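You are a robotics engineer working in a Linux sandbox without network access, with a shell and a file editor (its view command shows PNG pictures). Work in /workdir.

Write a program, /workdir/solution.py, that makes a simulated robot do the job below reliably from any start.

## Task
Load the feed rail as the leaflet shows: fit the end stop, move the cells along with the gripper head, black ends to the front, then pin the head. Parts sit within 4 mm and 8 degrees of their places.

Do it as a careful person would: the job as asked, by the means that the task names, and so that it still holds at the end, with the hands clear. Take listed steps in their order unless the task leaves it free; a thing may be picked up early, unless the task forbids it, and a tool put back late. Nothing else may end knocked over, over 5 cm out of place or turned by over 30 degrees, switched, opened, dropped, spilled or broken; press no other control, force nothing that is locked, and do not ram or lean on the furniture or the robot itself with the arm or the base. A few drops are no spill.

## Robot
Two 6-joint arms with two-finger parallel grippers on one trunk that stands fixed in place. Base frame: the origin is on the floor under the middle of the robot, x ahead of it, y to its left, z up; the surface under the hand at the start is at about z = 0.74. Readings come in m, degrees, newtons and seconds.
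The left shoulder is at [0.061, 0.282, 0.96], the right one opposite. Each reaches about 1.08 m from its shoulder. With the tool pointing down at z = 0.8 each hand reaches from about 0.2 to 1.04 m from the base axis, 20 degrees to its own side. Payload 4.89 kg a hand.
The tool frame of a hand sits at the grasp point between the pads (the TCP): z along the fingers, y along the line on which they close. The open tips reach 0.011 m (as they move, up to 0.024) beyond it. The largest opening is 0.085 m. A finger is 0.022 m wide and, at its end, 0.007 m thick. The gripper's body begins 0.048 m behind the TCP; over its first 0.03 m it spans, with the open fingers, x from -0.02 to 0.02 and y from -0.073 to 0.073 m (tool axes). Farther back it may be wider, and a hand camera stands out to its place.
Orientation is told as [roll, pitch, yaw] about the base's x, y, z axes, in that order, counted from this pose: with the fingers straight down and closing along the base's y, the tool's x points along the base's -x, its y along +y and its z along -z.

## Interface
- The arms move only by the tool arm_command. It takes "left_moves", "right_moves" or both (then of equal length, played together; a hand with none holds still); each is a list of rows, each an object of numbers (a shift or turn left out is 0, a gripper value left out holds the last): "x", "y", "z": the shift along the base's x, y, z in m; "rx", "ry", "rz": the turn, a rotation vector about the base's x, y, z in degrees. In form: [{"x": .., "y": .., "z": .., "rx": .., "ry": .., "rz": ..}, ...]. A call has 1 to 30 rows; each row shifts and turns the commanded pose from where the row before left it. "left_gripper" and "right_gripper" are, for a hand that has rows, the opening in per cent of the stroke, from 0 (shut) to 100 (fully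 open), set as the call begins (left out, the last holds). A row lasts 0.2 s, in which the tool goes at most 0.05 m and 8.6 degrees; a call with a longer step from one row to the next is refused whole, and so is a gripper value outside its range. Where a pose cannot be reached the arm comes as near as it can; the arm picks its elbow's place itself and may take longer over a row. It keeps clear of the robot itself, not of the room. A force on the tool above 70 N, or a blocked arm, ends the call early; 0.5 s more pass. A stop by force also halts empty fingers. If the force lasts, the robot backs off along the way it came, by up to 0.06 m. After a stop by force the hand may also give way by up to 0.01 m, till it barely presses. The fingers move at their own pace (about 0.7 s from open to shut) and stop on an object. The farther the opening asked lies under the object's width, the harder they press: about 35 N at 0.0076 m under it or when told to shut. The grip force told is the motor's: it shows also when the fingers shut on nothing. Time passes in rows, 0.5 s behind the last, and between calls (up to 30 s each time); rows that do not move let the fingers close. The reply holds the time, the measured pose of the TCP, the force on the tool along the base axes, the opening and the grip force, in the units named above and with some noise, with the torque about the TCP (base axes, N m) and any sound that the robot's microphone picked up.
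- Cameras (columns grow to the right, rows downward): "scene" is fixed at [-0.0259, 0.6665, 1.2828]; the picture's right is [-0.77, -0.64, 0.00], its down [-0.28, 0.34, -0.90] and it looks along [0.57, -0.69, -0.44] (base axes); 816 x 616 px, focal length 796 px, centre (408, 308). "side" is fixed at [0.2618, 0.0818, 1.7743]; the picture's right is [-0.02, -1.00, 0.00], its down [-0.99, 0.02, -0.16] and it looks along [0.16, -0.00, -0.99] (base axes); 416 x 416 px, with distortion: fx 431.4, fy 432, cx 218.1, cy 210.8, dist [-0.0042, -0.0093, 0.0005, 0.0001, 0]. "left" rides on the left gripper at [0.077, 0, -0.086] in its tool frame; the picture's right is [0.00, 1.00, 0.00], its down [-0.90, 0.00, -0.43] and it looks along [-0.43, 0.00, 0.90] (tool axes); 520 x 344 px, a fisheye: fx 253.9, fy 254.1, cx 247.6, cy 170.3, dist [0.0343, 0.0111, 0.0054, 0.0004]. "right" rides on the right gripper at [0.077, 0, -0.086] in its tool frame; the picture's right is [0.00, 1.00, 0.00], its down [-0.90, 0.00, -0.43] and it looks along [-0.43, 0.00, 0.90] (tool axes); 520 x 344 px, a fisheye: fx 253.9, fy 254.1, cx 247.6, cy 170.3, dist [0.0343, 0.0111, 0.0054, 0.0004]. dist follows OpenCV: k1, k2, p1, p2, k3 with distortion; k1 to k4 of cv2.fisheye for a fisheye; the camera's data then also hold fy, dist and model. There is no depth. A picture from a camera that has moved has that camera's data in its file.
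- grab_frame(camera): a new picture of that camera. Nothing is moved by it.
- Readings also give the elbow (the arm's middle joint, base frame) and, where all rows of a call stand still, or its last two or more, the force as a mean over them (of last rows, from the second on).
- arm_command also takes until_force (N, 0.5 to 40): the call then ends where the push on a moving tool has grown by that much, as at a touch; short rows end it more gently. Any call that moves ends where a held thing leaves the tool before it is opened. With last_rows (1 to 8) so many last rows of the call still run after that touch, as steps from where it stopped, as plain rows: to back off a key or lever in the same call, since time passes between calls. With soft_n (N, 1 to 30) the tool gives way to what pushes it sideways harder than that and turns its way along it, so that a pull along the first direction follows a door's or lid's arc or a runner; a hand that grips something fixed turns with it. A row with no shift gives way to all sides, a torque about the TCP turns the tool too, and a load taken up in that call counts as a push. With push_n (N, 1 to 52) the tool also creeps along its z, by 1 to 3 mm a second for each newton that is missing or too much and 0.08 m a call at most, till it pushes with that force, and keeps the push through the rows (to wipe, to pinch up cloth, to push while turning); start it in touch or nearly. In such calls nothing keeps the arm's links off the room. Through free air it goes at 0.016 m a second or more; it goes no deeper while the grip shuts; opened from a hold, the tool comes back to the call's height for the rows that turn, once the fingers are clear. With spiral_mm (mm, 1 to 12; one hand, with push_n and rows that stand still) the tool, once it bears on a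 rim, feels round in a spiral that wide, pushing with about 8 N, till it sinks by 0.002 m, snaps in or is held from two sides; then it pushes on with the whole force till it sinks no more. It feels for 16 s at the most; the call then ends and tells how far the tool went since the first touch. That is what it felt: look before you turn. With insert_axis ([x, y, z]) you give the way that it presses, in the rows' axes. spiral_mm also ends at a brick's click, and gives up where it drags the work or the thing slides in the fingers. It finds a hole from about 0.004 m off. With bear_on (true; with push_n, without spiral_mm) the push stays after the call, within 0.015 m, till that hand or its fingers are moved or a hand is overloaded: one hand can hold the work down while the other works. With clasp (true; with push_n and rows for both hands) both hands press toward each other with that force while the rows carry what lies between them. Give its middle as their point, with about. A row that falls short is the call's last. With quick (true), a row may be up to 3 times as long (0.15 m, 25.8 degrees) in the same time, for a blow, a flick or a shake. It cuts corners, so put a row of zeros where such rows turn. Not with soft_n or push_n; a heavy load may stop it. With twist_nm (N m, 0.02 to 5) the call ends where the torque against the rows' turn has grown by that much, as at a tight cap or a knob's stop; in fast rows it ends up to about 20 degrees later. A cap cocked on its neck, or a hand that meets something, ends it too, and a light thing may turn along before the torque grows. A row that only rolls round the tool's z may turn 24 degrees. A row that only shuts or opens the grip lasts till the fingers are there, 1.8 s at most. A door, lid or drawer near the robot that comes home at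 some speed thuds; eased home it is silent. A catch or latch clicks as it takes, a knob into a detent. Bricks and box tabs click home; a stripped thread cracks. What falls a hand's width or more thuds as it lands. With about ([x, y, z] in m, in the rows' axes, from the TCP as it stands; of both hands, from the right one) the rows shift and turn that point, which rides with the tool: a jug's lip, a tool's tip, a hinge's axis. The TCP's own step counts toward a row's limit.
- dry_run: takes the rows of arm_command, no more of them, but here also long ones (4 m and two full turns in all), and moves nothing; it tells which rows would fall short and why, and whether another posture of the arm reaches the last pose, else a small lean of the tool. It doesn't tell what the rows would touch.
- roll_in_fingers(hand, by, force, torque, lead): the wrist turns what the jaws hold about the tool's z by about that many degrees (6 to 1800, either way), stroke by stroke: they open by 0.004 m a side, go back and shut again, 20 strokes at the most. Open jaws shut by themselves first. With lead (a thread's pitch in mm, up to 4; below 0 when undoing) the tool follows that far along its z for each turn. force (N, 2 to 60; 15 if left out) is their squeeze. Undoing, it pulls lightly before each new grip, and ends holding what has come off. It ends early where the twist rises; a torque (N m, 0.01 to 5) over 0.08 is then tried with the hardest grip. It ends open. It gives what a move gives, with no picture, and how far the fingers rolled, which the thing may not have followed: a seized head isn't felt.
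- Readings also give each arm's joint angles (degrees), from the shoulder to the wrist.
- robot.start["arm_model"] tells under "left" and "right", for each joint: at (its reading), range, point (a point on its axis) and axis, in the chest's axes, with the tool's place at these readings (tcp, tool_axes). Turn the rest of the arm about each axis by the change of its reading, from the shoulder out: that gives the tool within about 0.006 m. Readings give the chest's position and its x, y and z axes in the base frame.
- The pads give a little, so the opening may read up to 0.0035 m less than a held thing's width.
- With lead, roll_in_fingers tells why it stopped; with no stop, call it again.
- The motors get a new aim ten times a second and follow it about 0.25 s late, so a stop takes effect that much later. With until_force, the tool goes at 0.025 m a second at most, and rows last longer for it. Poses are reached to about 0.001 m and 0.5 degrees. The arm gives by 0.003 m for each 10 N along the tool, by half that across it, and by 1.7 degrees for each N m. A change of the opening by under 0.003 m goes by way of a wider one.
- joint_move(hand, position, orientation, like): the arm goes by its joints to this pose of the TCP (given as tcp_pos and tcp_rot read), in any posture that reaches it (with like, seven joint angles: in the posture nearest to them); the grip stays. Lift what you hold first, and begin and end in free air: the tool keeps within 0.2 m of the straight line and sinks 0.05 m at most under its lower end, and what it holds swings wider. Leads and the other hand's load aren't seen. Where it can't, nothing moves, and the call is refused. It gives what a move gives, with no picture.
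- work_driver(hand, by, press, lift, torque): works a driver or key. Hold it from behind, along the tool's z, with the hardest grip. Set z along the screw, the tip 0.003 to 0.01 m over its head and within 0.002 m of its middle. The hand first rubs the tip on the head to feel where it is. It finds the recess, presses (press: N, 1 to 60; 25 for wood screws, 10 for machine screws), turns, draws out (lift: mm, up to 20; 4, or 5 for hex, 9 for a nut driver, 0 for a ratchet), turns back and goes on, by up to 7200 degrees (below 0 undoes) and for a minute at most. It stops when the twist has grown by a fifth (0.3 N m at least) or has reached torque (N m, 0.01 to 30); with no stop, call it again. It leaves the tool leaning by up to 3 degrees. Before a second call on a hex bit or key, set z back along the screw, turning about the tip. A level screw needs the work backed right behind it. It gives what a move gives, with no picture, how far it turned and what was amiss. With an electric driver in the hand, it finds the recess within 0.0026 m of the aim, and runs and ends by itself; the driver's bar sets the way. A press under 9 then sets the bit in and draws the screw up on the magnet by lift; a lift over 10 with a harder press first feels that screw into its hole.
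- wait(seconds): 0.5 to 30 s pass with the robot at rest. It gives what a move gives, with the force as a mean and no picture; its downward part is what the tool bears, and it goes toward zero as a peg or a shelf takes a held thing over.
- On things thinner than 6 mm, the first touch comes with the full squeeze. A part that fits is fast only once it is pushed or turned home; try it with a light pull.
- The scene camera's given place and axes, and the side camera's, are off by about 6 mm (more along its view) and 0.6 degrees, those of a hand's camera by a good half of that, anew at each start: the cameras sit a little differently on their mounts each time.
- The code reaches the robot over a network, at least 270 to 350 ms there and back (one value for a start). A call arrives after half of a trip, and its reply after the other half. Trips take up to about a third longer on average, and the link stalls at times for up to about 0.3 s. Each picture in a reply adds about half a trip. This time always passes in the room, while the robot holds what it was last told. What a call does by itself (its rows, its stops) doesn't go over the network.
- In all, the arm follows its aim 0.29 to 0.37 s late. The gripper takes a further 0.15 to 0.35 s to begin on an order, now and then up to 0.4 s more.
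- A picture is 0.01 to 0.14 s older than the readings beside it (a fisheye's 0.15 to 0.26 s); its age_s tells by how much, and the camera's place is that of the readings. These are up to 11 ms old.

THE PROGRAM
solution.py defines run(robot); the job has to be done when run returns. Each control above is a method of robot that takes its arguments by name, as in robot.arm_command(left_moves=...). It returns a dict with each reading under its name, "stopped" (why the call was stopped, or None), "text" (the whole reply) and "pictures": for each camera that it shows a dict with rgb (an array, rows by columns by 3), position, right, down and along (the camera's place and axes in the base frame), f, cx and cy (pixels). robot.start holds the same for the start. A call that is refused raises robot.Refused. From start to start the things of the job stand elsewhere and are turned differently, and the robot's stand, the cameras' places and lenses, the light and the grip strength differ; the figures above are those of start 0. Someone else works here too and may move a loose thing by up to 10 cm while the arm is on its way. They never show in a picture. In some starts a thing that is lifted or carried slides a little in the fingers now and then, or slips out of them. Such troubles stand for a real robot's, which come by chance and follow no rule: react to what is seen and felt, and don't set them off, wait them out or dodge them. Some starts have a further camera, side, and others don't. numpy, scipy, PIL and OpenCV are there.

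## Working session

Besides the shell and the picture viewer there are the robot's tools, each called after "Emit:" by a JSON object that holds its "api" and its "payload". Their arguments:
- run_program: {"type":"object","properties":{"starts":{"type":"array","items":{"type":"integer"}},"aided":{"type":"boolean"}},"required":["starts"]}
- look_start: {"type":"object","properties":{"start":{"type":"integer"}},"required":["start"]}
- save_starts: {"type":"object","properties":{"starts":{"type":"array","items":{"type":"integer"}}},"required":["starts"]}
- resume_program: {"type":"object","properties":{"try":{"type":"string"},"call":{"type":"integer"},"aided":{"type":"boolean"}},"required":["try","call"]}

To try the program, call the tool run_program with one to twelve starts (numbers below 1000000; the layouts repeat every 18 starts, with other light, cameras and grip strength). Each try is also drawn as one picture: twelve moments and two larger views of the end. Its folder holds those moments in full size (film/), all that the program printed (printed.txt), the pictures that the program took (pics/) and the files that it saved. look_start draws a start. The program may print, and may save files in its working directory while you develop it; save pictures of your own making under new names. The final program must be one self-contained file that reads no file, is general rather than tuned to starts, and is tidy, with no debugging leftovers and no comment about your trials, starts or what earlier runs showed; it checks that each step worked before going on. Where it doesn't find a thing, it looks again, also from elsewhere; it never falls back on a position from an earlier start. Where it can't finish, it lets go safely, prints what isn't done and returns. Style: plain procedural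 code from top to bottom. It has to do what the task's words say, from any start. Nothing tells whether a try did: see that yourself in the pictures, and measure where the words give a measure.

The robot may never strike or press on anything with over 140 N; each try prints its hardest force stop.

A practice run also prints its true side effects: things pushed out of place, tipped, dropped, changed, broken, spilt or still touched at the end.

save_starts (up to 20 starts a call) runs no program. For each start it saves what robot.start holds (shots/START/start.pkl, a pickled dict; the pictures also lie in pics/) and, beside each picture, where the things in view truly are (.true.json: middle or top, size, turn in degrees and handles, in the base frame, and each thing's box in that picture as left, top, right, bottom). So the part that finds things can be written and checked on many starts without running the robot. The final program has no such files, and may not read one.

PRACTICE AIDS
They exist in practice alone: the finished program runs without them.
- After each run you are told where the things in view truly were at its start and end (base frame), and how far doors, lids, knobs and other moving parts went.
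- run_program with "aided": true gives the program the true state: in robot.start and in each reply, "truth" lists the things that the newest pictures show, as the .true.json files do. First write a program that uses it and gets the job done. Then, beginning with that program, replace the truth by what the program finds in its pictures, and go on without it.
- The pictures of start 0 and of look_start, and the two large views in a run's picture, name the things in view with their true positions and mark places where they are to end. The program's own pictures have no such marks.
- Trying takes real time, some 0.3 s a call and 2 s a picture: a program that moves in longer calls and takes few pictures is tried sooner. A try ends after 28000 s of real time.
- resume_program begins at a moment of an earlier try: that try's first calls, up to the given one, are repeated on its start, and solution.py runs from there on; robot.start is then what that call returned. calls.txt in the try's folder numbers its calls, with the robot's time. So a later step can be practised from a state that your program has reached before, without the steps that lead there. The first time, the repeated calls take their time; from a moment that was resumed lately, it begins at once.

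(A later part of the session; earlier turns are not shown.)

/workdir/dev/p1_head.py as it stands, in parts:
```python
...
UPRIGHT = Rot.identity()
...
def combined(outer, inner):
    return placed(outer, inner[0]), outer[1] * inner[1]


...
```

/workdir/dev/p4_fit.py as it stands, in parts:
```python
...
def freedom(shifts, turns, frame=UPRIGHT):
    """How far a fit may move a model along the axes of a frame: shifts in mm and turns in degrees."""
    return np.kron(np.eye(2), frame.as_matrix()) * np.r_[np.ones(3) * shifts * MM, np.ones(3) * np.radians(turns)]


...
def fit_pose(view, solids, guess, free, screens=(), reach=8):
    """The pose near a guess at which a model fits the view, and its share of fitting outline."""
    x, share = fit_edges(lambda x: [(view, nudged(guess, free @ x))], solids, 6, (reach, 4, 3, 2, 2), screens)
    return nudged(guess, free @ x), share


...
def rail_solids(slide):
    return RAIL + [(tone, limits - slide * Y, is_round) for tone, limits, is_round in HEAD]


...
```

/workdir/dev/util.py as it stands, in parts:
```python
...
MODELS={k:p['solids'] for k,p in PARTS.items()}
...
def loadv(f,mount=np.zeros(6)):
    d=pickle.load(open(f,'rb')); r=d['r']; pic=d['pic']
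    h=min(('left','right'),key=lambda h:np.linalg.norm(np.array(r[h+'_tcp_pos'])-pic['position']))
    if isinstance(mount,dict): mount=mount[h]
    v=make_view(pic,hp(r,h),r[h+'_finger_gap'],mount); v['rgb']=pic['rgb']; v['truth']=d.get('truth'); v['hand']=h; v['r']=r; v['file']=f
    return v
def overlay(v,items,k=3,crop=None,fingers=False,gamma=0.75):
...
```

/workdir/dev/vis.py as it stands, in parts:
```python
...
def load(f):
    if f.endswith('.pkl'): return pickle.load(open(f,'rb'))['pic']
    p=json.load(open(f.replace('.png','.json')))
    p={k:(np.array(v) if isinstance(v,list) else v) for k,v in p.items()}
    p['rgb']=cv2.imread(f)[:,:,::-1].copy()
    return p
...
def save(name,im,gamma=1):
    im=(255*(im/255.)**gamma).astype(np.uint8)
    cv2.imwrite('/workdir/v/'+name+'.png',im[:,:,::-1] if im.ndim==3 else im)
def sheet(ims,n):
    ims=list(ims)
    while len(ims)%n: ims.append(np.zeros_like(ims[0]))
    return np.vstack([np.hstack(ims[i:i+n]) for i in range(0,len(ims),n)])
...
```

```bash
cd /workdir/runs; for d in 008_start3 009_start10 009_start12; do echo == $d; sed -n '131,$p' $d/log.txt | cut -c1-200 | grep -v seated; done
```

```text
== 008_start3
[54] loose_parts ('lock pin', [(([366.6, -228.4, 776.2], [-0.02, -0.01, 1.0]), 0.81, 'true [0.367, -0.23, 0.773] -116.0 0 err [-0.4, 1.6, 3.2]')])
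[54] approach ('right', ([366.6, -228.4, 809.2], [0, 0, 0]))
   guarded 500.9 free [0.0, -0.0, 1.0] [0.5, 0.2, -0.1] gap 32.0
[54] pick (True, 17.9, 30.2)
[55] see_held (([-0.5, 1.1, -37.9], [0.08, 0.0, 1.0]), 'true [0.562, 0.035, 0.906] -116.0 0 err [-1.4, 1.2, -1.3]')
   guarded 516.6 touch [0.2, -0.4, 32.5] [0.4, 0.1, 1.0] gap 17.9
[56] see_held (([0.1, 0.9, -38.5], [0.09, 0.0, 1.0]), 'true [0.562, 0.034, 0.858] -116.0 5 err [-0.0, 0.9, -1.5]')
   guarded 521.7 touch [0.2, -0.3, 31.6] [0.2, 1.4, 0.4] gap 17.9
[57] see_held (([0.3, 1.2, -38.8], [0.09, -0.0, 1.0]), 'true [0.562, 0.035, 0.858] -116.0 5 err [-0.4, 0.8, -2.2]')
   guarded 526.8 touch [0.2, 0.1, 31.7] [-0.1, 0.0, 1.0] gap 17.9
[58] see_held (([-0.0, 1.3, -39.2], [0.11, 0.0, 0.99]), 'true [0.563, 0.035, 0.858] -116.0 6 err [-0.3, 0.9, -2.2]')
   guarded 534.6 free [0.2, 0.0, 0.8] [1.0, 0.6, 2.1] gap 17.9
[59] see_held (([2.5, 1.1, -40.3], [0.08, -0.01, 1.0]), 'true [0.559, 0.035, 0.828] -116.0 3 err [3.6, 0.6, -3.6]')
   guarded 543.3 free [0.8, -0.4, 0.0] [4.0, -0.2, 0.9] gap 17.9
[60] see_held (([3.7, 0.9, -41.5], [0.06, -0.02, 1.0]), 'true [0.559, 0.036, 0.828] -117.0 2 err [4.6, 0.3, -4.6]')
   guarded 549.4 touch [-0.3, -0.2, 29.4] [0.1, -0.1, 0.1] gap 17.9
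[61] see_held (([-0.5, 1.1, -38.1], [0.07, -0.0, 1.0]), 'true [0.557, 0.033, 0.859] -117.0 2 err [-0.5, 1.2, -2.0]')
   guarded 554.5 touch [-0.6, 0.2, 32.4] [-0.5, 0.5, 0.3] gap 17.9
[62] see_held (([-0.6, 1.2, -35.4], [-0.01, 0.01, 1.0]), 'true [0.564, 0.035, 0.858] -117.0 2 err [-1.2, 0.8, 1.5]')
   guarded 562.3 touch [-0.2, 0.3, 4.3] [0.4, -0.3, 0.6] gap 17.9
[63] see_held (([1.5, 1.2, -38.1], [-0.01, -0.0, 1.0]), 'true [0.56, 0.035, 0.828] -117.0 1 err [0.7, 1.0, -1.9]')
[63] insert (True, ['lock pin'])
[64] fit_in (True, ['lock pin'])
== 009_start10
[54] loose_parts ('lock pin', [(([395.9, -278.6, 775.6], [-0.02, -0.02, 1.0]), 0.83, 'true [0.399, -0.279, 0.773] -107.0 0 err [-3.1, 0.4, 2.6]')])
[54] approach ('right', ([395.9, -278.6, 808.6], [0, 0, 0]))
   guarded 513.5 free [0.2, -1.1, 2.0] [-0.3, -0.5, 0.4] gap 31.4
[54] pick (True, 17.9, 33.8)
[55] see_held (([0.6, 0.1, -38.1], [-0.04, 0.01, 1.0]), 'true [0.562, 0.035, 0.907] -107.0 1 err [-2.5, 0.4, -0.5]')
   guarded 533.5 free [0.1, -0.1, 3.1] [-5.9, -0.8, 3.5] gap 17.9
[56] see_held (([-0.4, 0.2, -32.2], [-0.17, 0.01, 0.98]), 'true [0.561, 0.035, 0.828] -106.0 3 err [-3.3, 0.1, 4.9]')
   guarded 542.4 touch [0.9, 1.0, 25.0] [-0.9, -0.2, -3.1] gap 17.9
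[57] see_held (([-0.2, 0.2, -33.4], [-0.15, 0.01, 0.99]), 'true [0.563, 0.036, 0.843] -106.0 8 err [-3.3, 0.3, 4.7]')
   guarded 548.9 touch [-0.3, 0.3, 22.6] [-1.3, 1.1, 0.2] gap 17.6
[58] see_held (([-0.3, 0.4, -33.4], [-0.14, 0.0, 0.99]), 'true [0.562, 0.035, 0.842] -106.0 8 err [-2.5, 0.6, 4.4]')
   guarded 555.9 touch [1.1, 0.2, 18.2] [0.2, 0.5, 1.3] gap 17.6
[59] see_held (([0.3, 0.5, -34.7], [-0.12, 0.01, 0.99]), 'true [0.562, 0.035, 0.838] -105.0 6 err [-3.2, 0.4, 2.7]')
   guarded 562.7 touch [-0.1, -1.2, 16.1] [0.0, -0.6, -1.8] gap 17.6
[60] see_held (([0.5, 0.5, -34.7], [-0.12, 0.0, 0.99]), 'true [0.561, 0.035, 0.838] -105.0 4 err [-2.6, 0.4, 2.0]')
   guarded 571.1 touch [-1.0, 1.4, 6.9] [-0.9, -0.3, 0.2] gap 17.6
[61] see_held (([2.2, 0.2, -36.5], [-0.14, -0.0, 0.99]), 'true [0.561, 0.035, 0.828] -105.0 3 err [-2.0, 0.0, 0.8]')
[61] insert (True, ['lock pin'])
[62] fit_in (True, ['lock pin'])
== 009_start12
[54] loose_parts ('lock pin', [(([306.7, -228.6, 773.8], [0.02, 0.0, 1.0]), 0.84, 'true [0.306, -0.229, 0.773] -125.0 0 err [0.7, 0.4, 0.8]')])
[54] approach ('right', ([306.7, -228.6, 806.8], [0, 0, 0]))
   guarded 524.7 free [-0.9, -0.8, -0.1] [-0.2, 0.2, -0.4] gap 31.3
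[54] pick (True, 17.7, 40.1)
[55] see_held (([0.7, 0.0, -32.9], [-0.03, 0.0, 1.0]), 'true [0.612, -0.065, 0.908] -125.0 0 err [0.3, 0.2, 0.7]')
   guarded 543.7 touch [-0.4, 0.2, 4.2] [0.5, -0.5, -0.5] gap 17.7
[56] see_held (([5.8, 0.2, -41.6], [0.17, 0.0, 0.98]), 'true [0.611, -0.065, 0.828] -125.0 2 err [4.4, 0.3, -8.8]')
   guarded 553.9 touch [1.7, -0.1, 14.4] [4.2, 1.3, 0.4] gap 17.7
[57] see_held (([0.8, 0.0, -36.7], [0.16, 0.0, 0.99]), 'true [0.606, -0.065, 0.846] -125.0 10 err [1.2, -0.3, -3.7]')
   guarded 559.5 touch [-0.1, 0.2, 30.9] [-0.3, -0.2, 0.1] gap 17.7
[58] see_held (([0.7, 0.2, -36.7], [0.15, 0.01, 0.99]), 'true [0.611, -0.065, 0.858] -125.0 9 err [0.9, 0.1, -3.2]')
   guarded 566.7 touch [-0.1, 0.2, 10.6] [0.2, 1.0, -0.6] gap 17.7
[59] see_held (([0.2, 0.2, -34.6], [0.13, 0.0, 0.99]), 'true [0.608, -0.065, 0.838] -125.0 6 err [0.6, -0.0, -1.5]')
   guarded 574.1 touch [-0.7, -0.7, 12.7] [-0.7, 0.2, 0.1] gap 17.7
[60] see_held (([-0.4, 0.1, -33.6], [0.09, 0.0, 1.0]), 'true [0.609, -0.065, 0.838] -125.0 3 err [0.5, 0.4, -0.5]')
   guarded 582.7 touch [-0.6, 0.5, 3.1] [-0.5, 0.9, 1.0] gap 17.7
[61] see_held (([2.6, 0.7, -36.0], [0.08, -0.01, 1.0]), 'true [0.61, -0.066, 0.828] -125.0 1 err [3.3, 0.8, -3.1]')
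[61] insert (True, ['lock pin'])
[62] fit_in (True, ['lock pin'])
```

```bash
cd /workdir/dev; cat > sh4.py <<'E'
from util import *
import sys
def im(spec):
    d,n=spec.split(':'); f=glob.glob(f'../runs/{d}/{int(n):03d}_*.pkl')[0]
    v=pickle.load(open(f,'rb'))['pic']['rgb']; v=(255*(v/255.)**0.8).astype(np.uint8)[::-1,::-1]
    c=cv2.resize(v[60:220,210:330],None,fx=2.6,fy=2.6,interpolation=cv2.INTER_CUBIC).copy(); cv2.putText(c,spec,(4,14),0,0.45,(0,255,0),1); return c
save('a',sheet([im(s) for s in sys.argv[2:]],int(sys.argv[1])))
E
python sh4.py 4 008_start3:55 008_start3:59 009_start10:55 009_start12:56 009_start6:30 009_start6:31 009_start7:44 009_start7:46
```

```text
(no output)
```

View /workdir/v/a.png

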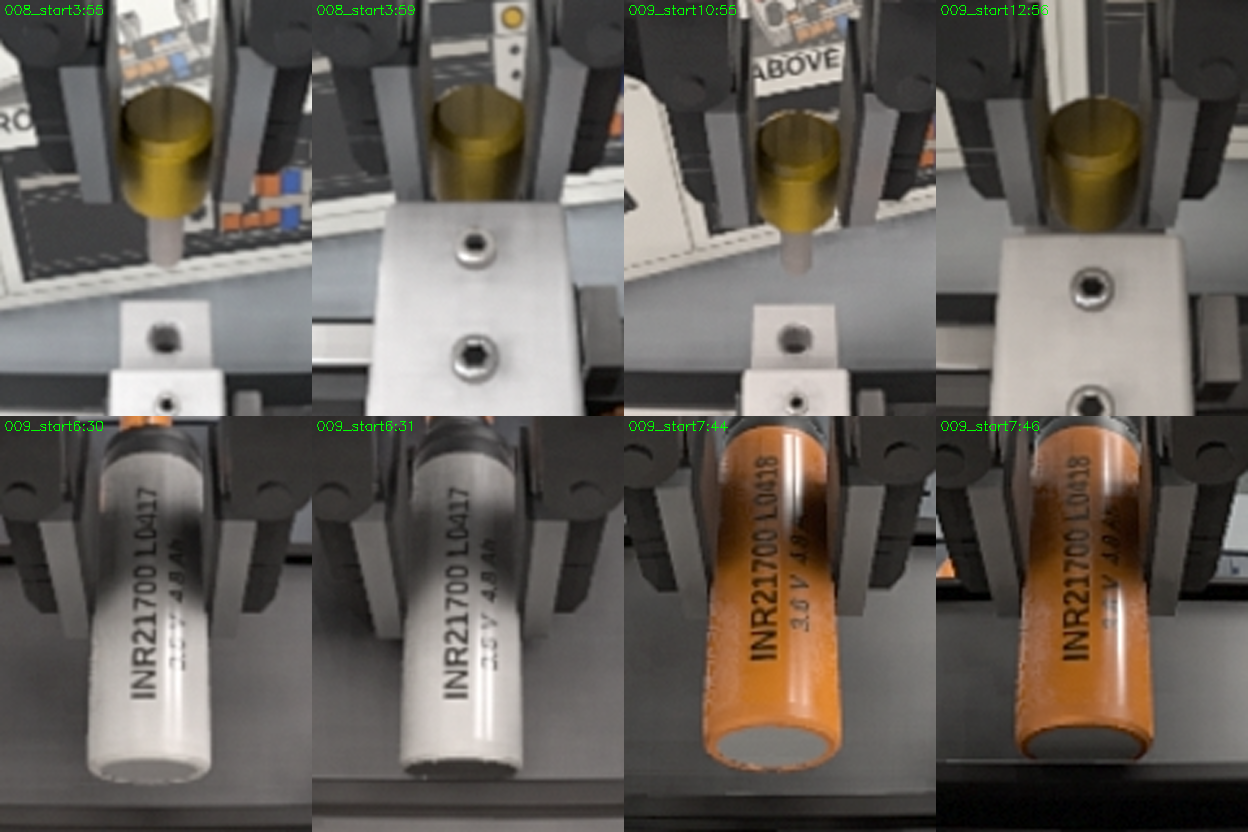

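```bash
cd /workdir/dev; cat > scan.py <<'E'
from util import *
import sys,re
for d in sys.argv[1:]:
    out=[]; last={}
    for f in sorted(glob.glob(f'{d}/*.pkl')):
        D=pickle.load(open(f,'rb'))
        for t in D['truth'] or []:
            n=t['name']; c=np.array(t['centre'])
            if n in('end stop','lock pin','pin block','grooved cell tray','round lot divider','leaflet'):
                if n in last and np.linalg.norm(c-last[n])>0.003 and c[2]<0.79 or n=='leaflet' and n in last and np.linalg.norm(c-last[n])>0.003: out.append((f[-22:-4],n,last[n].tolist(),c.tolist()))
                last[n]=c
            if n=='trial cell' and c[2]<0.79:
                k=last.setdefault('cells',[])
                if not any(np.linalg.norm(c-p)<0.003 for p in k):
                    k.append(c)
                    if len(k)>6: out.append((f[-22:-4],n,c.tolist()))
    L=open(d+'/log.txt').read().split('\n')
    H=[re.search(r'see_held \(\(\[(.*?)\], \[(.*?)\]',b) for a,b in zip(L,L[1:]) if ' pick (True' in a]
    print(d,out,'  held x,z:',[tuple(int(round(float(x))) for x in h.group(1).split(',')[::2]) if h else None for h in H])
E
python scan.py ../runs/008_* ../runs/009_*
```

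```text
../runs/008_start0 []   held x,z: [(1, -29), (1, -14), (-1, -16), (0, -13), (0, -16), (-1, -14), (-3, -15), (-1, -15), (3, -34)]
../runs/008_start3 []   held x,z: [(0, -29), (-1, -14), (-1, -14), (-2, -13), (0, -14), (1, -14), (-2, -13), (-1, -14), (0, -38)]
../runs/009_start1 []   held x,z: [(1, -30), (0, -13), (0, -14), (-1, -15), (0, -17), (0, -14), (-1, -14), (-4, -14), (-1, -33)]
../runs/009_start10 []   held x,z: [(0, -27), (0, -13), (-5, -13), (0, -15), (-2, -15), (0, -16), (0, -13), (-3, -13), (1, -38)]
../runs/009_start11 []   held x,z: [(1, -29), (0, -15), (-3, -14), (-1, -15), (0, -17), (0, -15), (-1, -16), (0, -15), (0, -34)]
../runs/009_start12 []   held x,z: [(0, -28), (-2, -15), (-1, -16), (1, -16), (1, -16), (0, -15), (-2, -14), (-1, -15), (1, -33)]
../runs/009_start16 []   held x,z: [(0, -28), (1, -15), (1, -16), (-1, -13), (-1, -15), (1, -16), (-3, -14), (-1, -15), (-4, -31)]
../runs/009_start2 []   held x,z: [(0, -28), (0, -16), (-4, -14), (-1, -15), (0, -16), (-1, -14), (-1, -14), (-4, -13), (1, -34)]
../runs/009_start4 []   held x,z: [(0, -28), (1, -15), (-2, -16), (1, -15), (-1, -18), (-1, -17), (-1, -15), (-1, -14), (0, -35)]
../runs/009_start5 []   held x,z: [(-1, -30), (-1, -14), (-4, -13), (-2, -15), (-1, -14), (0, -13), (-4, -13), (-1, -14), (-1, -37)]
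../runs/009_start6 [('t6/083_seen_seated', 'lock pin', [0.61, -0.018, 0.859], [0.415, -0.271, 0.773]), ('t6/099_seen_seated', 'lock pin', [0.611, -0.016, 0.837], [0.415, -0.27, 0.773])]   held x,z: [(-1, -29), (-1, -12), (0, -14), (-4, -15), (-1, -16), (-1, -15), (-2, -14), (0, -14), (-3, -13), (-1, -34), (0, -33), (1, -35)]
../runs/009_start7 []   held x,z: [(-2, -31), (0, -14), (-3, -14), (0, -14), (-1, -16), (0, -15), (-5, -14), (-1, -15), (0, -36)]
../runs/009_start8 []   held x,z: [(-1, -28), (0, -15), (-4, -14), (0, -15), (-1, -15), (0, -14), (-3, -13), (-1, -14), (1, -35)]
../runs/009_start9 []   held x,z: [(-2, -30), (-1, -14), (-4, -14), (0, -15), (-1, -16), (-1, -16), (0, -16), (0, -14), (1, -36)]
```

```bash
cd /workdir/runs; for d in 008_* 009_*; do echo "== $d $(sed -n 2p $d/log.txt | cut -d'(' -f3-)"; sed -n '7,/fit_in/p' $d/log.txt | grep -E "see_held|guarded" | cut -c1-170; done
```

```text
== 008_start0 [532.9, 1.1, 739.1], [0, 0, 0]))
[14] see_held (([0.7, 1.2, -29.3], [-0.0, 0.01, 1.0]), 'true [0.533, -0.153, 0.88] -90.0 0 err [0.9, 1.2, -1.8]')
   guarded 80.4 free [0.5, -0.4, 2.5] [-0.2, -0.7, 2.4] gap 15.9
[15] see_held (([-0.1, 1.6, -29.1], [-0.0, 0.01, 1.0]), 'true [0.533, -0.153, 0.822] -90.0 1 err [-0.2, 1.8, -1.2]')
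== 008_start3 [483.4, 0.7, 740.3], [0, 0, 0]))
[14] see_held (([-0.1, 1.3, -28.7], [-0.01, 0.01, 1.0]), 'true [0.483, -0.152, 0.88] -90.0 1 err [0.5, 0.8, 0.2]')
   guarded 75.5 touch [-0.7, 0.0, 2.9] [-0.4, -0.3, 1.3] gap 16.0
[15] see_held (([0.4, 1.1, -28.5], [-0.02, 0.0, 1.0]), 'true [0.482, -0.153, 0.822] -90.0 0 err [1.0, 1.1, 0.2]')
== 009_start1 [582.6, 0.1, 739.7], [0, 0, 0]))
[14] see_held (([0.6, 1.0, -30.1], [0.0, 0.01, 1.0]), 'true [0.582, -0.153, 0.88] -90.0 0 err [1.1, 0.9, -0.7]')
   guarded 77.2 touch [0.4, 0.0, 13.9] [-0.7, -0.5, -1.0] gap 16.1
[15] see_held (([0.4, 0.9, -30.0], [0.0, 0.0, 1.0]), 'true [0.583, -0.153, 0.833] -90.0 0 err [0.1, 1.0, -0.0]')
   guarded 83.4 free [0.2, -0.1, 3.1] [0.1, -0.1, 2.9] gap 16.1
[16] see_held (([0.4, 1.1, -30.3], [0.0, 0.0, 1.0]), 'true [0.582, -0.153, 0.822] -91.0 0 err [0.9, 1.0, -0.3]')
== 009_start10 [480.6, 0.1, 739.8], [0, 0, 0]))
[14] see_held (([-0.4, 0.3, -27.1], [0.01, 0.0, 1.0]), 'true [0.481, -0.153, 0.881] -90.0 0 err [-1.7, -0.2, 0.3]')
   guarded 78.1 touch [-0.2, -0.9, 3.2] [0.9, 0.1, 0.0] gap 16.0
[15] see_held (([-0.5, 0.1, -27.3], [0.0, 0.0, 1.0]), 'true [0.482, -0.154, 0.822] -90.0 1 err [-1.7, 0.7, -0.2]')
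== 009_start11 [580.2, -0.2, 739.8], [0, 0, 0]))
[14] see_held (([0.6, 0.2, -28.8], [0.0, 0.01, 1.0]), 'true [0.583, -0.153, 0.881] -90.0 0 err [-1.6, 0.4, -1.1]')
   guarded 79.0 free [0.0, -0.2, 2.7] [-1.0, 0.3, 4.2] gap 15.9
[15] see_held (([0.2, 0.4, -28.7], [0.0, 0.01, 1.0]), 'true [0.582, -0.153, 0.822] -90.0 1 err [-1.8, 0.4, -0.5]')
== 009_start12 [533.0, -100.5, 740.0], [0, 0, 0]))
[14] see_held (([-0.2, 0.3, -27.6], [0.01, 0.01, 1.0]), 'true [0.532, -0.253, 0.883] 90.0 0 err [1.4, 0.1, -0.4]')
   guarded 83.0 free [0.4, 0.2, 2.2] [-5.5, -0.7, 3.7] gap 16.0
[15] see_held (([-0.4, 0.4, -27.3], [0.01, 0.01, 1.0]), 'true [0.533, -0.253, 0.822] 90.0 0 err [0.5, 0.4, -0.4]')
== 009_start16 [782.8, -0.0, 739.8], [0, 0, 0]))
[14] see_held (([0.5, 0.5, -28.2], [-0.0, 0.01, 1.0]), 'true [0.781, -0.153, 0.883] -90.0 0 err [1.3, 0.4, -0.5]')
   guarded 80.5 touch [0.4, -0.4, 2.8] [0.1, -0.7, 0.0] gap 16.0
[15] see_held (([0.2, 0.7, -28.1], [0.0, 0.0, 1.0]), 'true [0.783, -0.153, 0.822] -90.0 1 err [0.1, 0.3, -0.4]')
== 009_start2 [481.8, 1.2, 739.9], [0, 0, 0]))
[14] see_held (([-0.3, 1.7, -28.5], [-0.0, 0.01, 1.0]), 'true [0.482, -0.152, 0.88] -90.0 0 err [-0.0, 1.9, 0.1]')
   guarded 80.2 free [-0.0, 0.2, 2.4] [-1.3, -0.7, 3.8] gap 15.9
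[15] see_held (([0.1, 1.8, -28.2], [-0.0, 0.01, 1.0]), 'true [0.482, -0.153, 0.822] -90.0 0 err [0.3, 2.0, -0.3]')
== 009_start4 [582.7, -0.7, 739.5], [0, 0, 0]))
[14] see_held (([-0.1, -0.0, -28.2], [0.01, 0.01, 1.0]), 'true [0.582, -0.153, 0.881] -90.0 0 err [0.8, -0.2, -1.1]')
   guarded 76.3 touch [0.3, -0.5, 13.3] [-2.6, -0.6, -0.8] gap 16.0
[15] see_held (([-0.2, -0.0, -27.5], [0.01, -0.0, 1.0]), 'true [0.583, -0.153, 0.833] -90.0 1 err [-0.2, -0.5, -0.5]')
   guarded 82.3 touch [0.5, -0.1, 3.6] [-1.0, 0.9, 0.2] gap 16.0
[16] see_held (([-0.5, -0.1, -27.4], [0.03, 0.0, 1.0]), 'true [0.583, -0.153, 0.823] -91.0 1 err [-0.1, -0.0, -0.8]')
== 009_start5 [532.1, -49.1, 739.8], [0, 0, 0]))
[14] see_held (([-0.6, 0.9, -29.6], [-0.01, 0.02, 1.0]), 'true [0.532, -0.204, 0.88] -90.0 1 err [0.3, 1.4, -1.2]')
   guarded 76.4 touch [0.6, -0.8, 14.4] [0.0, 0.4, -1.1] gap 16.0
[15] see_held (([-1.5, 1.3, -26.8], [-0.03, 0.02, 1.0]), 'true [0.533, -0.203, 0.834] -90.0 1 err [-1.1, 1.2, 2.1]')
   guarded 80.8 touch [0.3, -0.3, 17.7] [-0.5, -1.3, -0.4] gap 16.0
[16] see_held (([-0.3, 1.3, -29.5], [0.01, 0.01, 1.0]), 'true [0.534, -0.203, 0.834] -90.0 2 err [-0.3, 1.5, -0.2]')
   guarded 85.6 touch [0.3, 0.5, 15.1] [-1.8, -0.7, 0.0] gap 16.0
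[17] see_held (([-0.8, 1.3, -28.5], [0.0, 0.01, 1.0]), 'true [0.534, -0.202, 0.835] -90.0 0 err [-0.7, 0.9, -0.1]')
   guarded 91.2 touch [-0.1, 0.1, 3.6] [0.8, 0.0, 0.4] gap 16.0
[18] see_held (([-0.4, 1.2, -29.1], [0.0, 0.01, 1.0]), 'true [0.532, -0.203, 0.822] -90.0 0 err [-0.6, 1.6, -0.2]')
== 009_start6 [531.2, -48.2, 739.6], [0, 0, 0]))
[14] see_held (([-0.7, 1.7, -28.6], [0.01, 0.02, 1.0]), 'true [0.53, -0.2, 0.882] -90.0 1 err [-0.7, 2.0, -1.3]')
   guarded 77.5 touch [-0.3, -0.1, 14.6] [-0.9, 0.5, -1.0] gap 15.7
[15] see_held (([-0.9, 2.0, -28.3], [0.01, 0.01, 1.0]), 'true [0.532, -0.203, 0.834] -89.0 1 err [-0.8, 2.7, -0.6]')
   guarded 83.8 touch [0.1, -0.0, 3.0] [0.3, -0.4, 0.0] gap 15.7
[16] see_held (([-0.7, 1.9, -28.6], [0.0, 0.01, 1.0]), 'true [0.532, -0.202, 0.822] -90.0 0 err [-0.3, 1.3, -0.7]')
== 009_start7 [582.1, 1.6, 739.9], [0, 0, 0]))
[14] see_held (([-1.8, 1.8, -30.9], [0.0, 0.0, 1.0]), 'true [0.582, -0.15, 0.877] -98.0 0 err [0.1, 2.0, -0.5]')
   guarded 83.0 free [-0.1, 0.2, 2.5] [0.2, -2.6, 4.2] gap 15.7
[15] see_held (([-1.6, 2.2, -30.2], [0.0, 0.0, 1.0]), 'true [0.582, -0.152, 0.822] -90.0 0 err [-0.1, 1.7, -0.1]')
== 009_start8 [480.7, -0.1, 738.9], [0, 0, 0]))
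[14] see_held (([-0.8, 1.1, -28.2], [0.0, 0.0, 1.0]), 'true [0.481, -0.153, 0.879] -90.0 0 err [-1.3, 0.5, -1.2]')
   guarded 76.0 free [0.2, 0.0, 2.3] [-1.4, -0.4, 2.2] gap 15.8
[15] see_held (([-0.6, 1.3, -27.6], [0.0, 0.0, 1.0]), 'true [0.482, -0.153, 0.822] -90.0 0 err [-0.7, 1.0, -1.0]')
== 009_start9 [531.9, 1.4, 739.4], [0, 0, 0]))
[14] see_held (([-2.0, 1.2, -29.7], [0.01, 0.02, 1.0]), 'true [0.532, -0.151, 0.879] 90.0 1 err [-0.5, 1.6, -0.6]')
   guarded 78.9 touch [-0.7, -0.9, 13.5] [-1.0, -0.6, -2.2] gap 16.0
[15] see_held (([-2.3, 1.3, -28.8], [0.01, 0.02, 1.0]), 'true [0.532, -0.153, 0.833] 91.0 1 err [-0.7, 1.2, 0.0]')
   guarded 83.7 touch [-0.9, -0.5, 15.0] [0.5, -0.5, -1.1] gap 16.0
[16] see_held (([-2.2, 1.9, -28.7], [0.01, 0.01, 1.0]), 'true [0.532, -0.153, 0.834] 91.0 1 err [-0.7, 1.9, -0.4]')
   guarded 88.2 touch [1.0, 0.1, 17.4] [-0.3, 0.6, 1.2] gap 16.0
[17] see_held (([-1.8, 1.7, -29.3], [0.02, 0.0, 1.0]), 'true [0.535, -0.153, 0.836] 91.0 1 err [-0.2, 2.1, -0.6]')
   guarded 94.2 touch [0.8, -0.2, 2.8] [0.0, -0.4, -0.3] gap 16.0
[18] see_held (([-2.2, 2.1, -29.3], [0.02, 0.01, 1.0]), 'true [0.532, -0.153, 0.822] 89.0 0 err [-0.8, 2.3, -0.7]')
```

```bash
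cd /workdir/runs; grep -n -E " (7[0-9]|8[0-9])\.[0-9] s" 009_start5/calls.txt | head; grep -n -E " (51[0-9]|52[0-9])\.[0-9] s" 008_start3/calls.txt;  grep -n -E " (55[0-9]|56[0-9])\.[0-9] s" 009_start12/calls.txt
cat > ../solution.py <<'E'
import numpy as np
def show(r):
    print(r["time"], r["right_tcp_pos"], r["right_tcp_rot"], r["right_wrist_force"], r["right_finger_gap"], r["stopped"])
def run(robot):
    show(robot.start)
    r = robot.arm_command(right_moves=[{}], push_n=8, spiral_mm=4, insert_axis=[0,0,-1])
    show(r); print(r["text"][:1500])
    r = robot.arm_command(right_moves=[{"z":0.02}]); show(r)
    r = robot.arm_command(right_moves=[{}]); show(r)
E
```

```text
33:33 71.7 s arm_command
34:34 74.0 s arm_command
35:35 76.4 s arm_command
36:36 76.7 s grab_frame
37:37 78.7 s arm_command
38:38 80.8 s arm_command
39:39 81.1 s grab_frame
40:40 83.3 s arm_command
41:41 85.6 s arm_command
42:42 85.9 s grab_frame
223:223 511.5 s arm_command
224:224 514.0 s arm_command
225:225 516.6 s arm_command
226:226 516.9 s grab_frame
227:227 519.1 s arm_command
228:228 521.7 s arm_command
229:229 522.1 s grab_frame
230:230 524.1 s arm_command
231:231 526.8 s arm_command
232:232 527.2 s grab_frame
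233:233 529.3 s arm_command
228:228 553.9 s arm_command
229:229 554.3 s grab_frame
230:230 556.6 s arm_command
231:231 559.5 s arm_command
232:232 559.9 s grab_frame
233:233 562.0 s arm_command
234:234 566.7 s arm_command
235:235 567.1 s grab_frame
236:236 569.6 s arm_command
```

Emit:
{"api": "resume_program", "payload": {"try": "009_start5", "call": 38}}

```text
start 5: the program ran to its end; ended at 100 s after 3 calls; force stops 0; side effects: fr stop is still touched; picture: runs/010_start5/film.png
truly, at the start (base frame, m): trial cell middle [0.373, 0.145, 0.756], turned -85.0 degrees; trial cell middle [0.384, 0.019, 0.756], turned -85.0 degrees; trial cell middle [0.391, -0.065, 0.756], turned -85.0 degrees; round lot divider middle [0.376, 0.103, 0.756], turned -85.0 degrees; trial cell middle [0.369, 0.186, 0.756], turned -85.0 degrees; trial cell middle [0.38, 0.061, 0.756], turned -85.0 degrees; trial cell middle [0.387, -0.023, 0.756], turned -85.0 degrees; end stop middle [0.401, -0.134, 0.766], turned -96.0 degrees; lock pin middle [0.321, -0.205, 0.766], turned 164.0 degrees; sliding gripper head middle [0.555, 0.132, 0.828], slid to 0.0 (shut 0.0, open 0.149); pin block middle [0.399, -0.258, 0.759], turned -90.0 degrees; grooved cell tray middle [0.38, 0.061, 0.744], turned -85.0 degrees; leaflet middle [0.749, -0.14, 0.873], turned -92.0 degrees
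truly, at the end (base frame, m): trial cell middle [0.373, 0.145, 0.756], turned -85.0 degrees; trial cell middle [0.384, 0.019, 0.756], turned -85.0 degrees; trial cell middle [0.391, -0.065, 0.756], turned -85.0 degrees; round lot divider middle [0.376, 0.103, 0.756], turned -85.0 degrees; trial cell middle [0.369, 0.186, 0.756], turned -85.0 degrees; trial cell middle [0.38, 0.061, 0.756], turned -85.0 degrees; trial cell middle [0.387, -0.023, 0.756], turned -85.0 degrees; end stop middle [0.532, -0.203, 0.838], turned -91.0 degrees; lock pin middle [0.321, -0.205, 0.766], turned 164.0 degrees; pin block middle [0.399, -0.258, 0.759], turned -90.0 degrees; leaflet middle [0.749, -0.14, 0.873], turned -92.0 degrees; grooved cell tray middle [0.38, 0.061, 0.744], turned -85.0 degrees; sliding gripper head middle [0.555, 0.132, 0.828], slid to 0.0 (shut 0.0, open 0.149)
truly, parts that move: sliding gripper head slides from 0 (shut) to 149 (open) mm: 0 at the start, 0 to 0 on the way, 0 at the end
80.2 [0.5342, -0.2032, 0.8516] [0.8, 1.7, -0.3] [-1.1, 0.0, 0.9] 0.0158 stopped in row 12 (right hand): the force on the tool changed by as much as was asked; the commanded pose now lies on the row's line, as far along as the tool got
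97.8 [0.5329, -0.2039, 0.8508] [1.3, 0.8, -1.3] [-2.7, -0.5, 9.0] 0.0158 None
time: 97.8
left_tcp_pos: [0.4512, 0.4488, 1.0992]
left_tcp_rot: [0.1, 0.2, 0.1]
left_wrist_force: [0.4, -0.1, -0.7]
left_mean force: [0.04, -0.03, 0.05]
left_wrist_torque: [-0.02, 0.03, -0.02]
left_finger_gap: 0.0851
left_grasp_force: 0.1
left_joint angles: [-24.0, -16.6, 0.0, 110.4, 93.7, 90.2, -23.9]
left_elbow: [-0.0496, 0.3628, 1.3666]
right_tcp_pos: [0.5329, -0.2039, 0.8508]
right_tcp_rot: [1.3, 0.8, -1.3]
right_wrist_force: [-2.7, -0.5, 9.0]
right_mean force: [-0.36, 0.16, 6.56]
right_wrist_torque: [-0.17, 0.06, 0.01]
right_finger_gap: 0.0158
right_grasp_force: 44.1
right_joint angles: [8.9, 16.7, 0.0, 117.5, 133.7, 88.6, 10.2]
right_elbow: [0.1794, -0.3911, 1.3701]
right joints allow a turn about the tool's z of: [160.0, -180.0]
the right tool went since the first touch: [-0.0014, -0.0007, -0.0006]
chest position: [-0.0004, -0.0001, 0.9599]
chest axes: [[1.0, 0.0, 0.0002], [0.0, 1.0, -0.0001], [-0.0002, 0.0001, 1.0]]
98.9 [0.5328, -0.2041, 0.8668] [1.8, 1.0, -1.3] [-0.5, 0.1, -0.8] 0.0158 None
100.1 [0.5328, -0.2041, 0.8672] [1.7, 1.0, -1.3] [0.3, 0.2, -1.2] 0.0158 None
```

Emit:
{"api": "resume_program", "payload": {"try": "008_start3", "call": 225}}

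```text
start 3: the program ran to its end; ended at 529 s after 3 calls; force stops 0; side effects: fr pin is still touched; picture: runs/011_start3/film.png
truly, at the start (base frame, m): trial cell middle [0.341, 0.167, 0.756], turned -104.0 degrees; trial cell middle [0.311, 0.045, 0.756], turned -104.0 degrees; trial cell middle [0.291, -0.037, 0.756], turned -104.0 degrees; round lot divider middle [0.331, 0.126, 0.756], turned -104.0 degrees; trial cell middle [0.351, 0.208, 0.756], turned -104.0 degrees; trial cell middle [0.321, 0.086, 0.756], turned -104.0 degrees; trial cell middle [0.301, 0.004, 0.756], turned -104.0 degrees; end stop middle [0.37, -0.134, 0.766], turned -81.0 degrees; lock pin middle [0.367, -0.23, 0.773], turned -116.0 degrees; sliding gripper head middle [0.505, 0.182, 0.828], slid to 0.0 (shut 0.0, open 0.149); leaflet middle [0.705, 0.122, 0.873], turned -81.0 degrees; pin block middle [0.367, -0.23, 0.759], turned -116.0 degrees; grooved cell tray middle [0.321, 0.086, 0.744], turned -104.0 degrees
truly, at the end (base frame, m): trial cell middle [0.483, -0.13, 0.807], turned 90.0 degrees; trial cell middle [0.483, -0.087, 0.807], turned -90.0 degrees; trial cell middle [0.483, -0.108, 0.807], turned -90.0 degrees; round lot divider middle [0.483, -0.066, 0.807], turned -90.0 degrees; trial cell middle [0.483, -0.044, 0.807], turned -90.0 degrees; trial cell middle [0.483, -0.023, 0.807], turned -90.0 degrees; trial cell middle [0.483, -0.002, 0.807], turned -90.0 degrees; end stop middle [0.482, -0.153, 0.822], turned -90.0 degrees; lock pin middle [0.56, 0.033, 0.874], turned -119.0 degrees; sliding gripper head middle [0.505, 0.037, 0.828], slid to 0.1443 (shut 0.0, open 0.149); leaflet middle [0.705, 0.122, 0.873], turned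 -81.0 degrees; grooved cell tray middle [0.321, 0.086, 0.744], turned -104.0 degrees; pin block middle [0.367, -0.23, 0.759], turned -116.0 degrees
truly, parts that move: sliding gripper head slides from 0 (shut) to 149 (open) mm: 0 at the start, 0 to 149.2 on the way, 144.3 at the end
509.1 [0.559, 0.0341, 0.8942] [0.0, -5.0, -0.3] [0.5, 0.5, 0.4] 0.0179 stopped in row 9 (right hand): the force on the tool changed by as much as was asked; the commanded pose now lies on the row's line, as far along as the tool got
526.6 [0.5587, 0.0335, 0.8929] [-0.1, -5.3, 1.0] [1.0, 1.0, 7.6] 0.0174 None
time: 526.6
left_tcp_pos: [0.4489, 0.4484, 1.1022]
left_tcp_rot: [0.6, 0.8, 0.5]
left_wrist_force: [-0.5, -0.7, 0.5]
left_mean force: [-0.04, -0.09, -0.06]
left_wrist_torque: [-0.01, 0.04, -0.02]
left_finger_gap: 0.0854
left_grasp_force: 0.0
left_joint angles: [-23.7, -16.6, 0.0, 109.9, 92.8, 90.9, -23.1]
left_elbow: [-0.049, 0.3622, 1.3668]
right_tcp_pos: [0.5587, 0.0335, 0.8929]
right_tcp_rot: [-0.1, -5.3, 1.0]
right_wrist_force: [1.0, 1.0, 7.6]
right_mean force: [-0.39, 0.16, 7.76]
right_wrist_torque: [0.02, -0.07, -0.02]
right_finger_gap: 0.0174
right_grasp_force: 29.5
right_joint angles: [31.8, 29.5, 0.0, 91.8, 125.8, 92.8, 30.8]
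right_elbow: [0.2339, -0.3021, 1.331]
right joints allow a turn about the tool's z of: [140.0, -200.0]
the right tool went since the first touch: [-0.0004, -0.0004, -0.0008]
chest position: [0.0, 0.0, 0.96]
chest axes: [[1.0, 0.0, 0.0002], [0.0, 1.0, 0.0], [-0.0002, 0.0, 1.0]]
527.8 [0.5579, 0.0331, 0.9089] [-0.3, -4.8, 0.0] [-1.3, 0.2, -1.1] 0.0174 None
528.9 [0.5579, 0.0331, 0.9089] [-0.3, -4.9, 0.0] [0.4, -0.7, -0.2] 0.0174 None
```

```bash
cd /workdir/runs; for d in 008_* 009_*; do echo "$d $(sed -n 2p $d/log.txt | cut -d'(' -f3- | cut -d']' -f1)"; grep -B3 -A2 -m1 "approach ('right', .*" <(sed -n '/row_complete/,$p' $d/log.txt) | grep loose | tail -1 | cut -c30-170;  sed -n '/row_complete/,$p' $d/log.txt | grep -m1 see_held | cut -c1-170; done
```

```text
008_start0 [532.9, 1.1, 739.1
 [(([350.1, -211.4, 774.6], [-0.02, -0.0, 1.0]), 0.81, 'true [0.351, -0.213, 0.773] -57.0 0 err [-0.9, 1.6, 1.6]')])
[56] see_held (([2.9, 1.0, -34.2], [-0.06, 0.02, 1.0]), 'true [0.614, 0.034, 0.907] -57.0 1 err [-0.3, 1.5, -0.1]')
008_start3 [483.4, 0.7, 740.3
 [(([366.6, -228.4, 776.2], [-0.02, -0.01, 1.0]), 0.81, 'true [0.367, -0.23, 0.773] -116.0 0 err [-0.4, 1.6, 3.2]')])
[55] see_held (([-0.5, 1.1, -37.9], [0.08, 0.0, 1.0]), 'true [0.562, 0.035, 0.906] -116.0 0 err [-1.4, 1.2, -1.3]')
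009_start1 [582.6, 0.1, 739.7
 [(([440.9, -206.1, 774.8], [-0.02, -0.0, 1.0]), 0.83, 'true [0.441, -0.207, 0.773] -109.0 0 err [-0.1, 0.9, 1.8]')])
[56] see_held (([-0.7, 1.0, -33.1], [-0.05, 0.02, 1.0]), 'true [0.661, 0.036, 0.908] -109.0 0 err [-0.7, 0.3, 0.8]')
009_start10 [480.6, 0.1, 739.8
 [(([395.9, -278.6, 775.6], [-0.02, -0.02, 1.0]), 0.83, 'true [0.399, -0.279, 0.773] -107.0 0 err [-3.1, 0.4, 2.6]')])
[55] see_held (([0.6, 0.1, -38.1], [-0.04, 0.01, 1.0]), 'true [0.562, 0.035, 0.907] -107.0 1 err [-2.5, 0.4, -0.5]')
009_start11 [580.2, -0.2, 739.8
 [(([451.5, -236.5, 775.5], [-0.02, -0.01, 1.0]), 0.83, 'true [0.454, -0.237, 0.773] -72.0 0 err [-2.5, 0.5, 2.5]')])
[55] see_held (([-0.2, -0.2, -34.0], [-0.06, 0.01, 1.0]), 'true [0.661, 0.034, 0.908] -72.0 0 err [-2.4, 0.3, 0.8]')
009_start12 [533.0, -100.5, 740.0
 [(([306.7, -228.6, 773.8], [0.02, 0.0, 1.0]), 0.84, 'true [0.306, -0.229, 0.773] -125.0 0 err [0.7, 0.4, 0.8]')])
[55] see_held (([0.7, 0.0, -32.9], [-0.03, 0.0, 1.0]), 'true [0.612, -0.065, 0.908] -125.0 0 err [0.3, 0.2, 0.7]')
009_start16 [782.8, -0.0, 739.8
 [(([748.0, -284.7, 773.1], [0.07, 0.0, 1.0]), 0.84, 'true [0.749, -0.285, 0.773] -60.0 0 err [-1.0, 0.3, 0.1]')])
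[58] see_held (([-4.2, 0.1, -31.1], [0.26, -0.01, 0.97]), 'true [0.862, 0.033, 0.912] -59.0 0 err [-2.5, 0.6, 1.5]')
009_start2 [481.8, 1.2, 739.9
 [(([400.8, -235.7, 768.9], [-0.03, 0.01, 1.0]), 0.9, 'true [0.402, -0.237, 0.766] -24.0 0 err [-1.2, 1.3, 2.9]')])
[55] see_held (([0.6, 0.9, -33.5], [-0.07, 0.03, 1.0]), 'true [0.561, 0.035, 0.908] -24.0 2 err [-0.9, 1.4, 1.6]')
009_start4 [582.7, -0.7, 739.5
 [(([442.3, -218.1, 774.6], [-0.02, -0.0, 1.0]), 0.82, 'true [0.443, -0.218, 0.773] -118.0 0 err [-0.7, -0.1, 1.6]')])
[57] see_held (([-0.1, -0.3, -35.4], [-0.01, -0.01, 1.0]), 'true [0.661, 0.034, 0.908] -118.0 0 err [-1.3, 0.0, -0.3]')
009_start5 [532.1, -49.1, 739.8
 [(([319.3, -203.8, 769.7], [-0.04, 0.0, 1.0]), 0.91, 'true [0.321, -0.205, 0.766] 164.0 0 err [-1.7, 1.2, 3.7]')])
[58] see_held (([-1.1, 0.3, -36.7], [0.0, 0.04, 1.0]), 'true [0.611, -0.014, 0.907] 164.0 3 err [-1.3, 1.2, 0.3]')
009_start6 [531.2, -48.2, 739.6
 [(([414.1, -270.2, 775.9], [-0.03, -0.01, 1.0]), 0.82, 'true [0.416, -0.273, 0.773] -85.0 0 err [-1.9, 2.8, 2.9]')])
[72] see_held (([-1.0, 2.1, -33.7], [-0.05, 0.01, 1.0]), 'true [0.611, -0.014, 0.909] -85.0 0 err [-1.7, 2.2, -0.1]')
009_start7 [582.1, 1.6, 739.9
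 [(([492.2, -131.6, 769.8], [-0.04, 0.01, 1.0]), 0.89, 'true [0.494, -0.133, 0.766] 29.0 0 err [-1.8, 1.4, 3.8]')])
[58] see_held (([0.2, 1.8, -35.7], [0.01, 0.02, 1.0]), 'true [0.661, 0.036, 0.906] 29.0 1 err [-1.4, 2.1, 0.7]')
009_start8 [480.7, -0.1, 738.9
 [(([382.9, -268.6, 775.0], [-0.02, -0.01, 1.0]), 0.82, 'true [0.385, -0.27, 0.773] -79.0 0 err [-2.1, 1.4, 2.0]')])
[55] see_held (([1.1, 0.7, -35.0], [-0.05, 0.01, 1.0]), 'true [0.561, 0.034, 0.907] -79.0 1 err [-0.9, 0.9, -0.8]')
009_start9 [531.9, 1.4, 739.4
 [(([443.3, -233.4, 774.9], [-0.03, -0.01, 1.0]), 0.81, 'true [0.445, -0.235, 0.773] -58.0 0 err [-1.7, 1.6, 1.9]')])
[58] see_held (([0.8, 1.7, -35.7], [-0.05, 0.01, 1.0]), 'true [0.61, 0.035, 0.908] -57.0 0 err [-0.7, 2.0, -1.2]')
```

```bash
cd /workdir/dev; export OMP_NUM_THREADS=1; cat >> util.py <<'E'
def loadlog(f):
    D=pickle.load(open(f,'rb')); v=loadv(f,D['mount']); v['rail']=D['rail']; v['handpose']=v['fingers'][1]; return v
def pic_of(d,n): return glob.glob(f'../runs/{d}/{int(n):03d}_*.pkl')[0]
def true_of(v,name,near=None):
    c=[t for t in v['truth'] if name in t['name']]
    if near is not None: c.sort(key=lambda t:np.linalg.norm(np.array(t['centre'])-near))
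    return c[0] if c else None
E
cat > t11.py <<'E'
from util import *
import re
ims=[]
for d in sorted(glob.glob('../runs/00[89]_*')):
    d=d.split('/')[-1]; L=open(f'../runs/{d}/log.txt').read().split('row_complete')[1]
    n=re.search(r'\[(\d+)\] see_held',L).group(1); v=loadlog(pic_of(d,n)); hand=v['handpose']
    g=combined(hand,(np.array([0,0,-0.033]),UPRIGHT)); g=(g[0],UPRIGHT) if 'start16' not in d else (hand[0]+hand[1].apply([0,0,-0.0138])-0.021*Z,UPRIGHT)
    p,s=fit_pose(v,MODELS['lock pin'],g,freedom((3,.5,3),(.7,2,.7),hand[1]),[(rail_solids(.149),v['rail'])])
    im=overlay(v,[(MODELS['lock pin'],p,[])],k=5,crop=380)[:,70:310].copy(); cv2.putText(im,f'{d[4:]} {s:.2f} {p[1].apply(Z)[0]:.2f}',(4,14),0,0.45,(0,255,0),1); ims.append(im)
save('a',sheet(ims,5))
E
python t11.py
```

```text
(no output)
```

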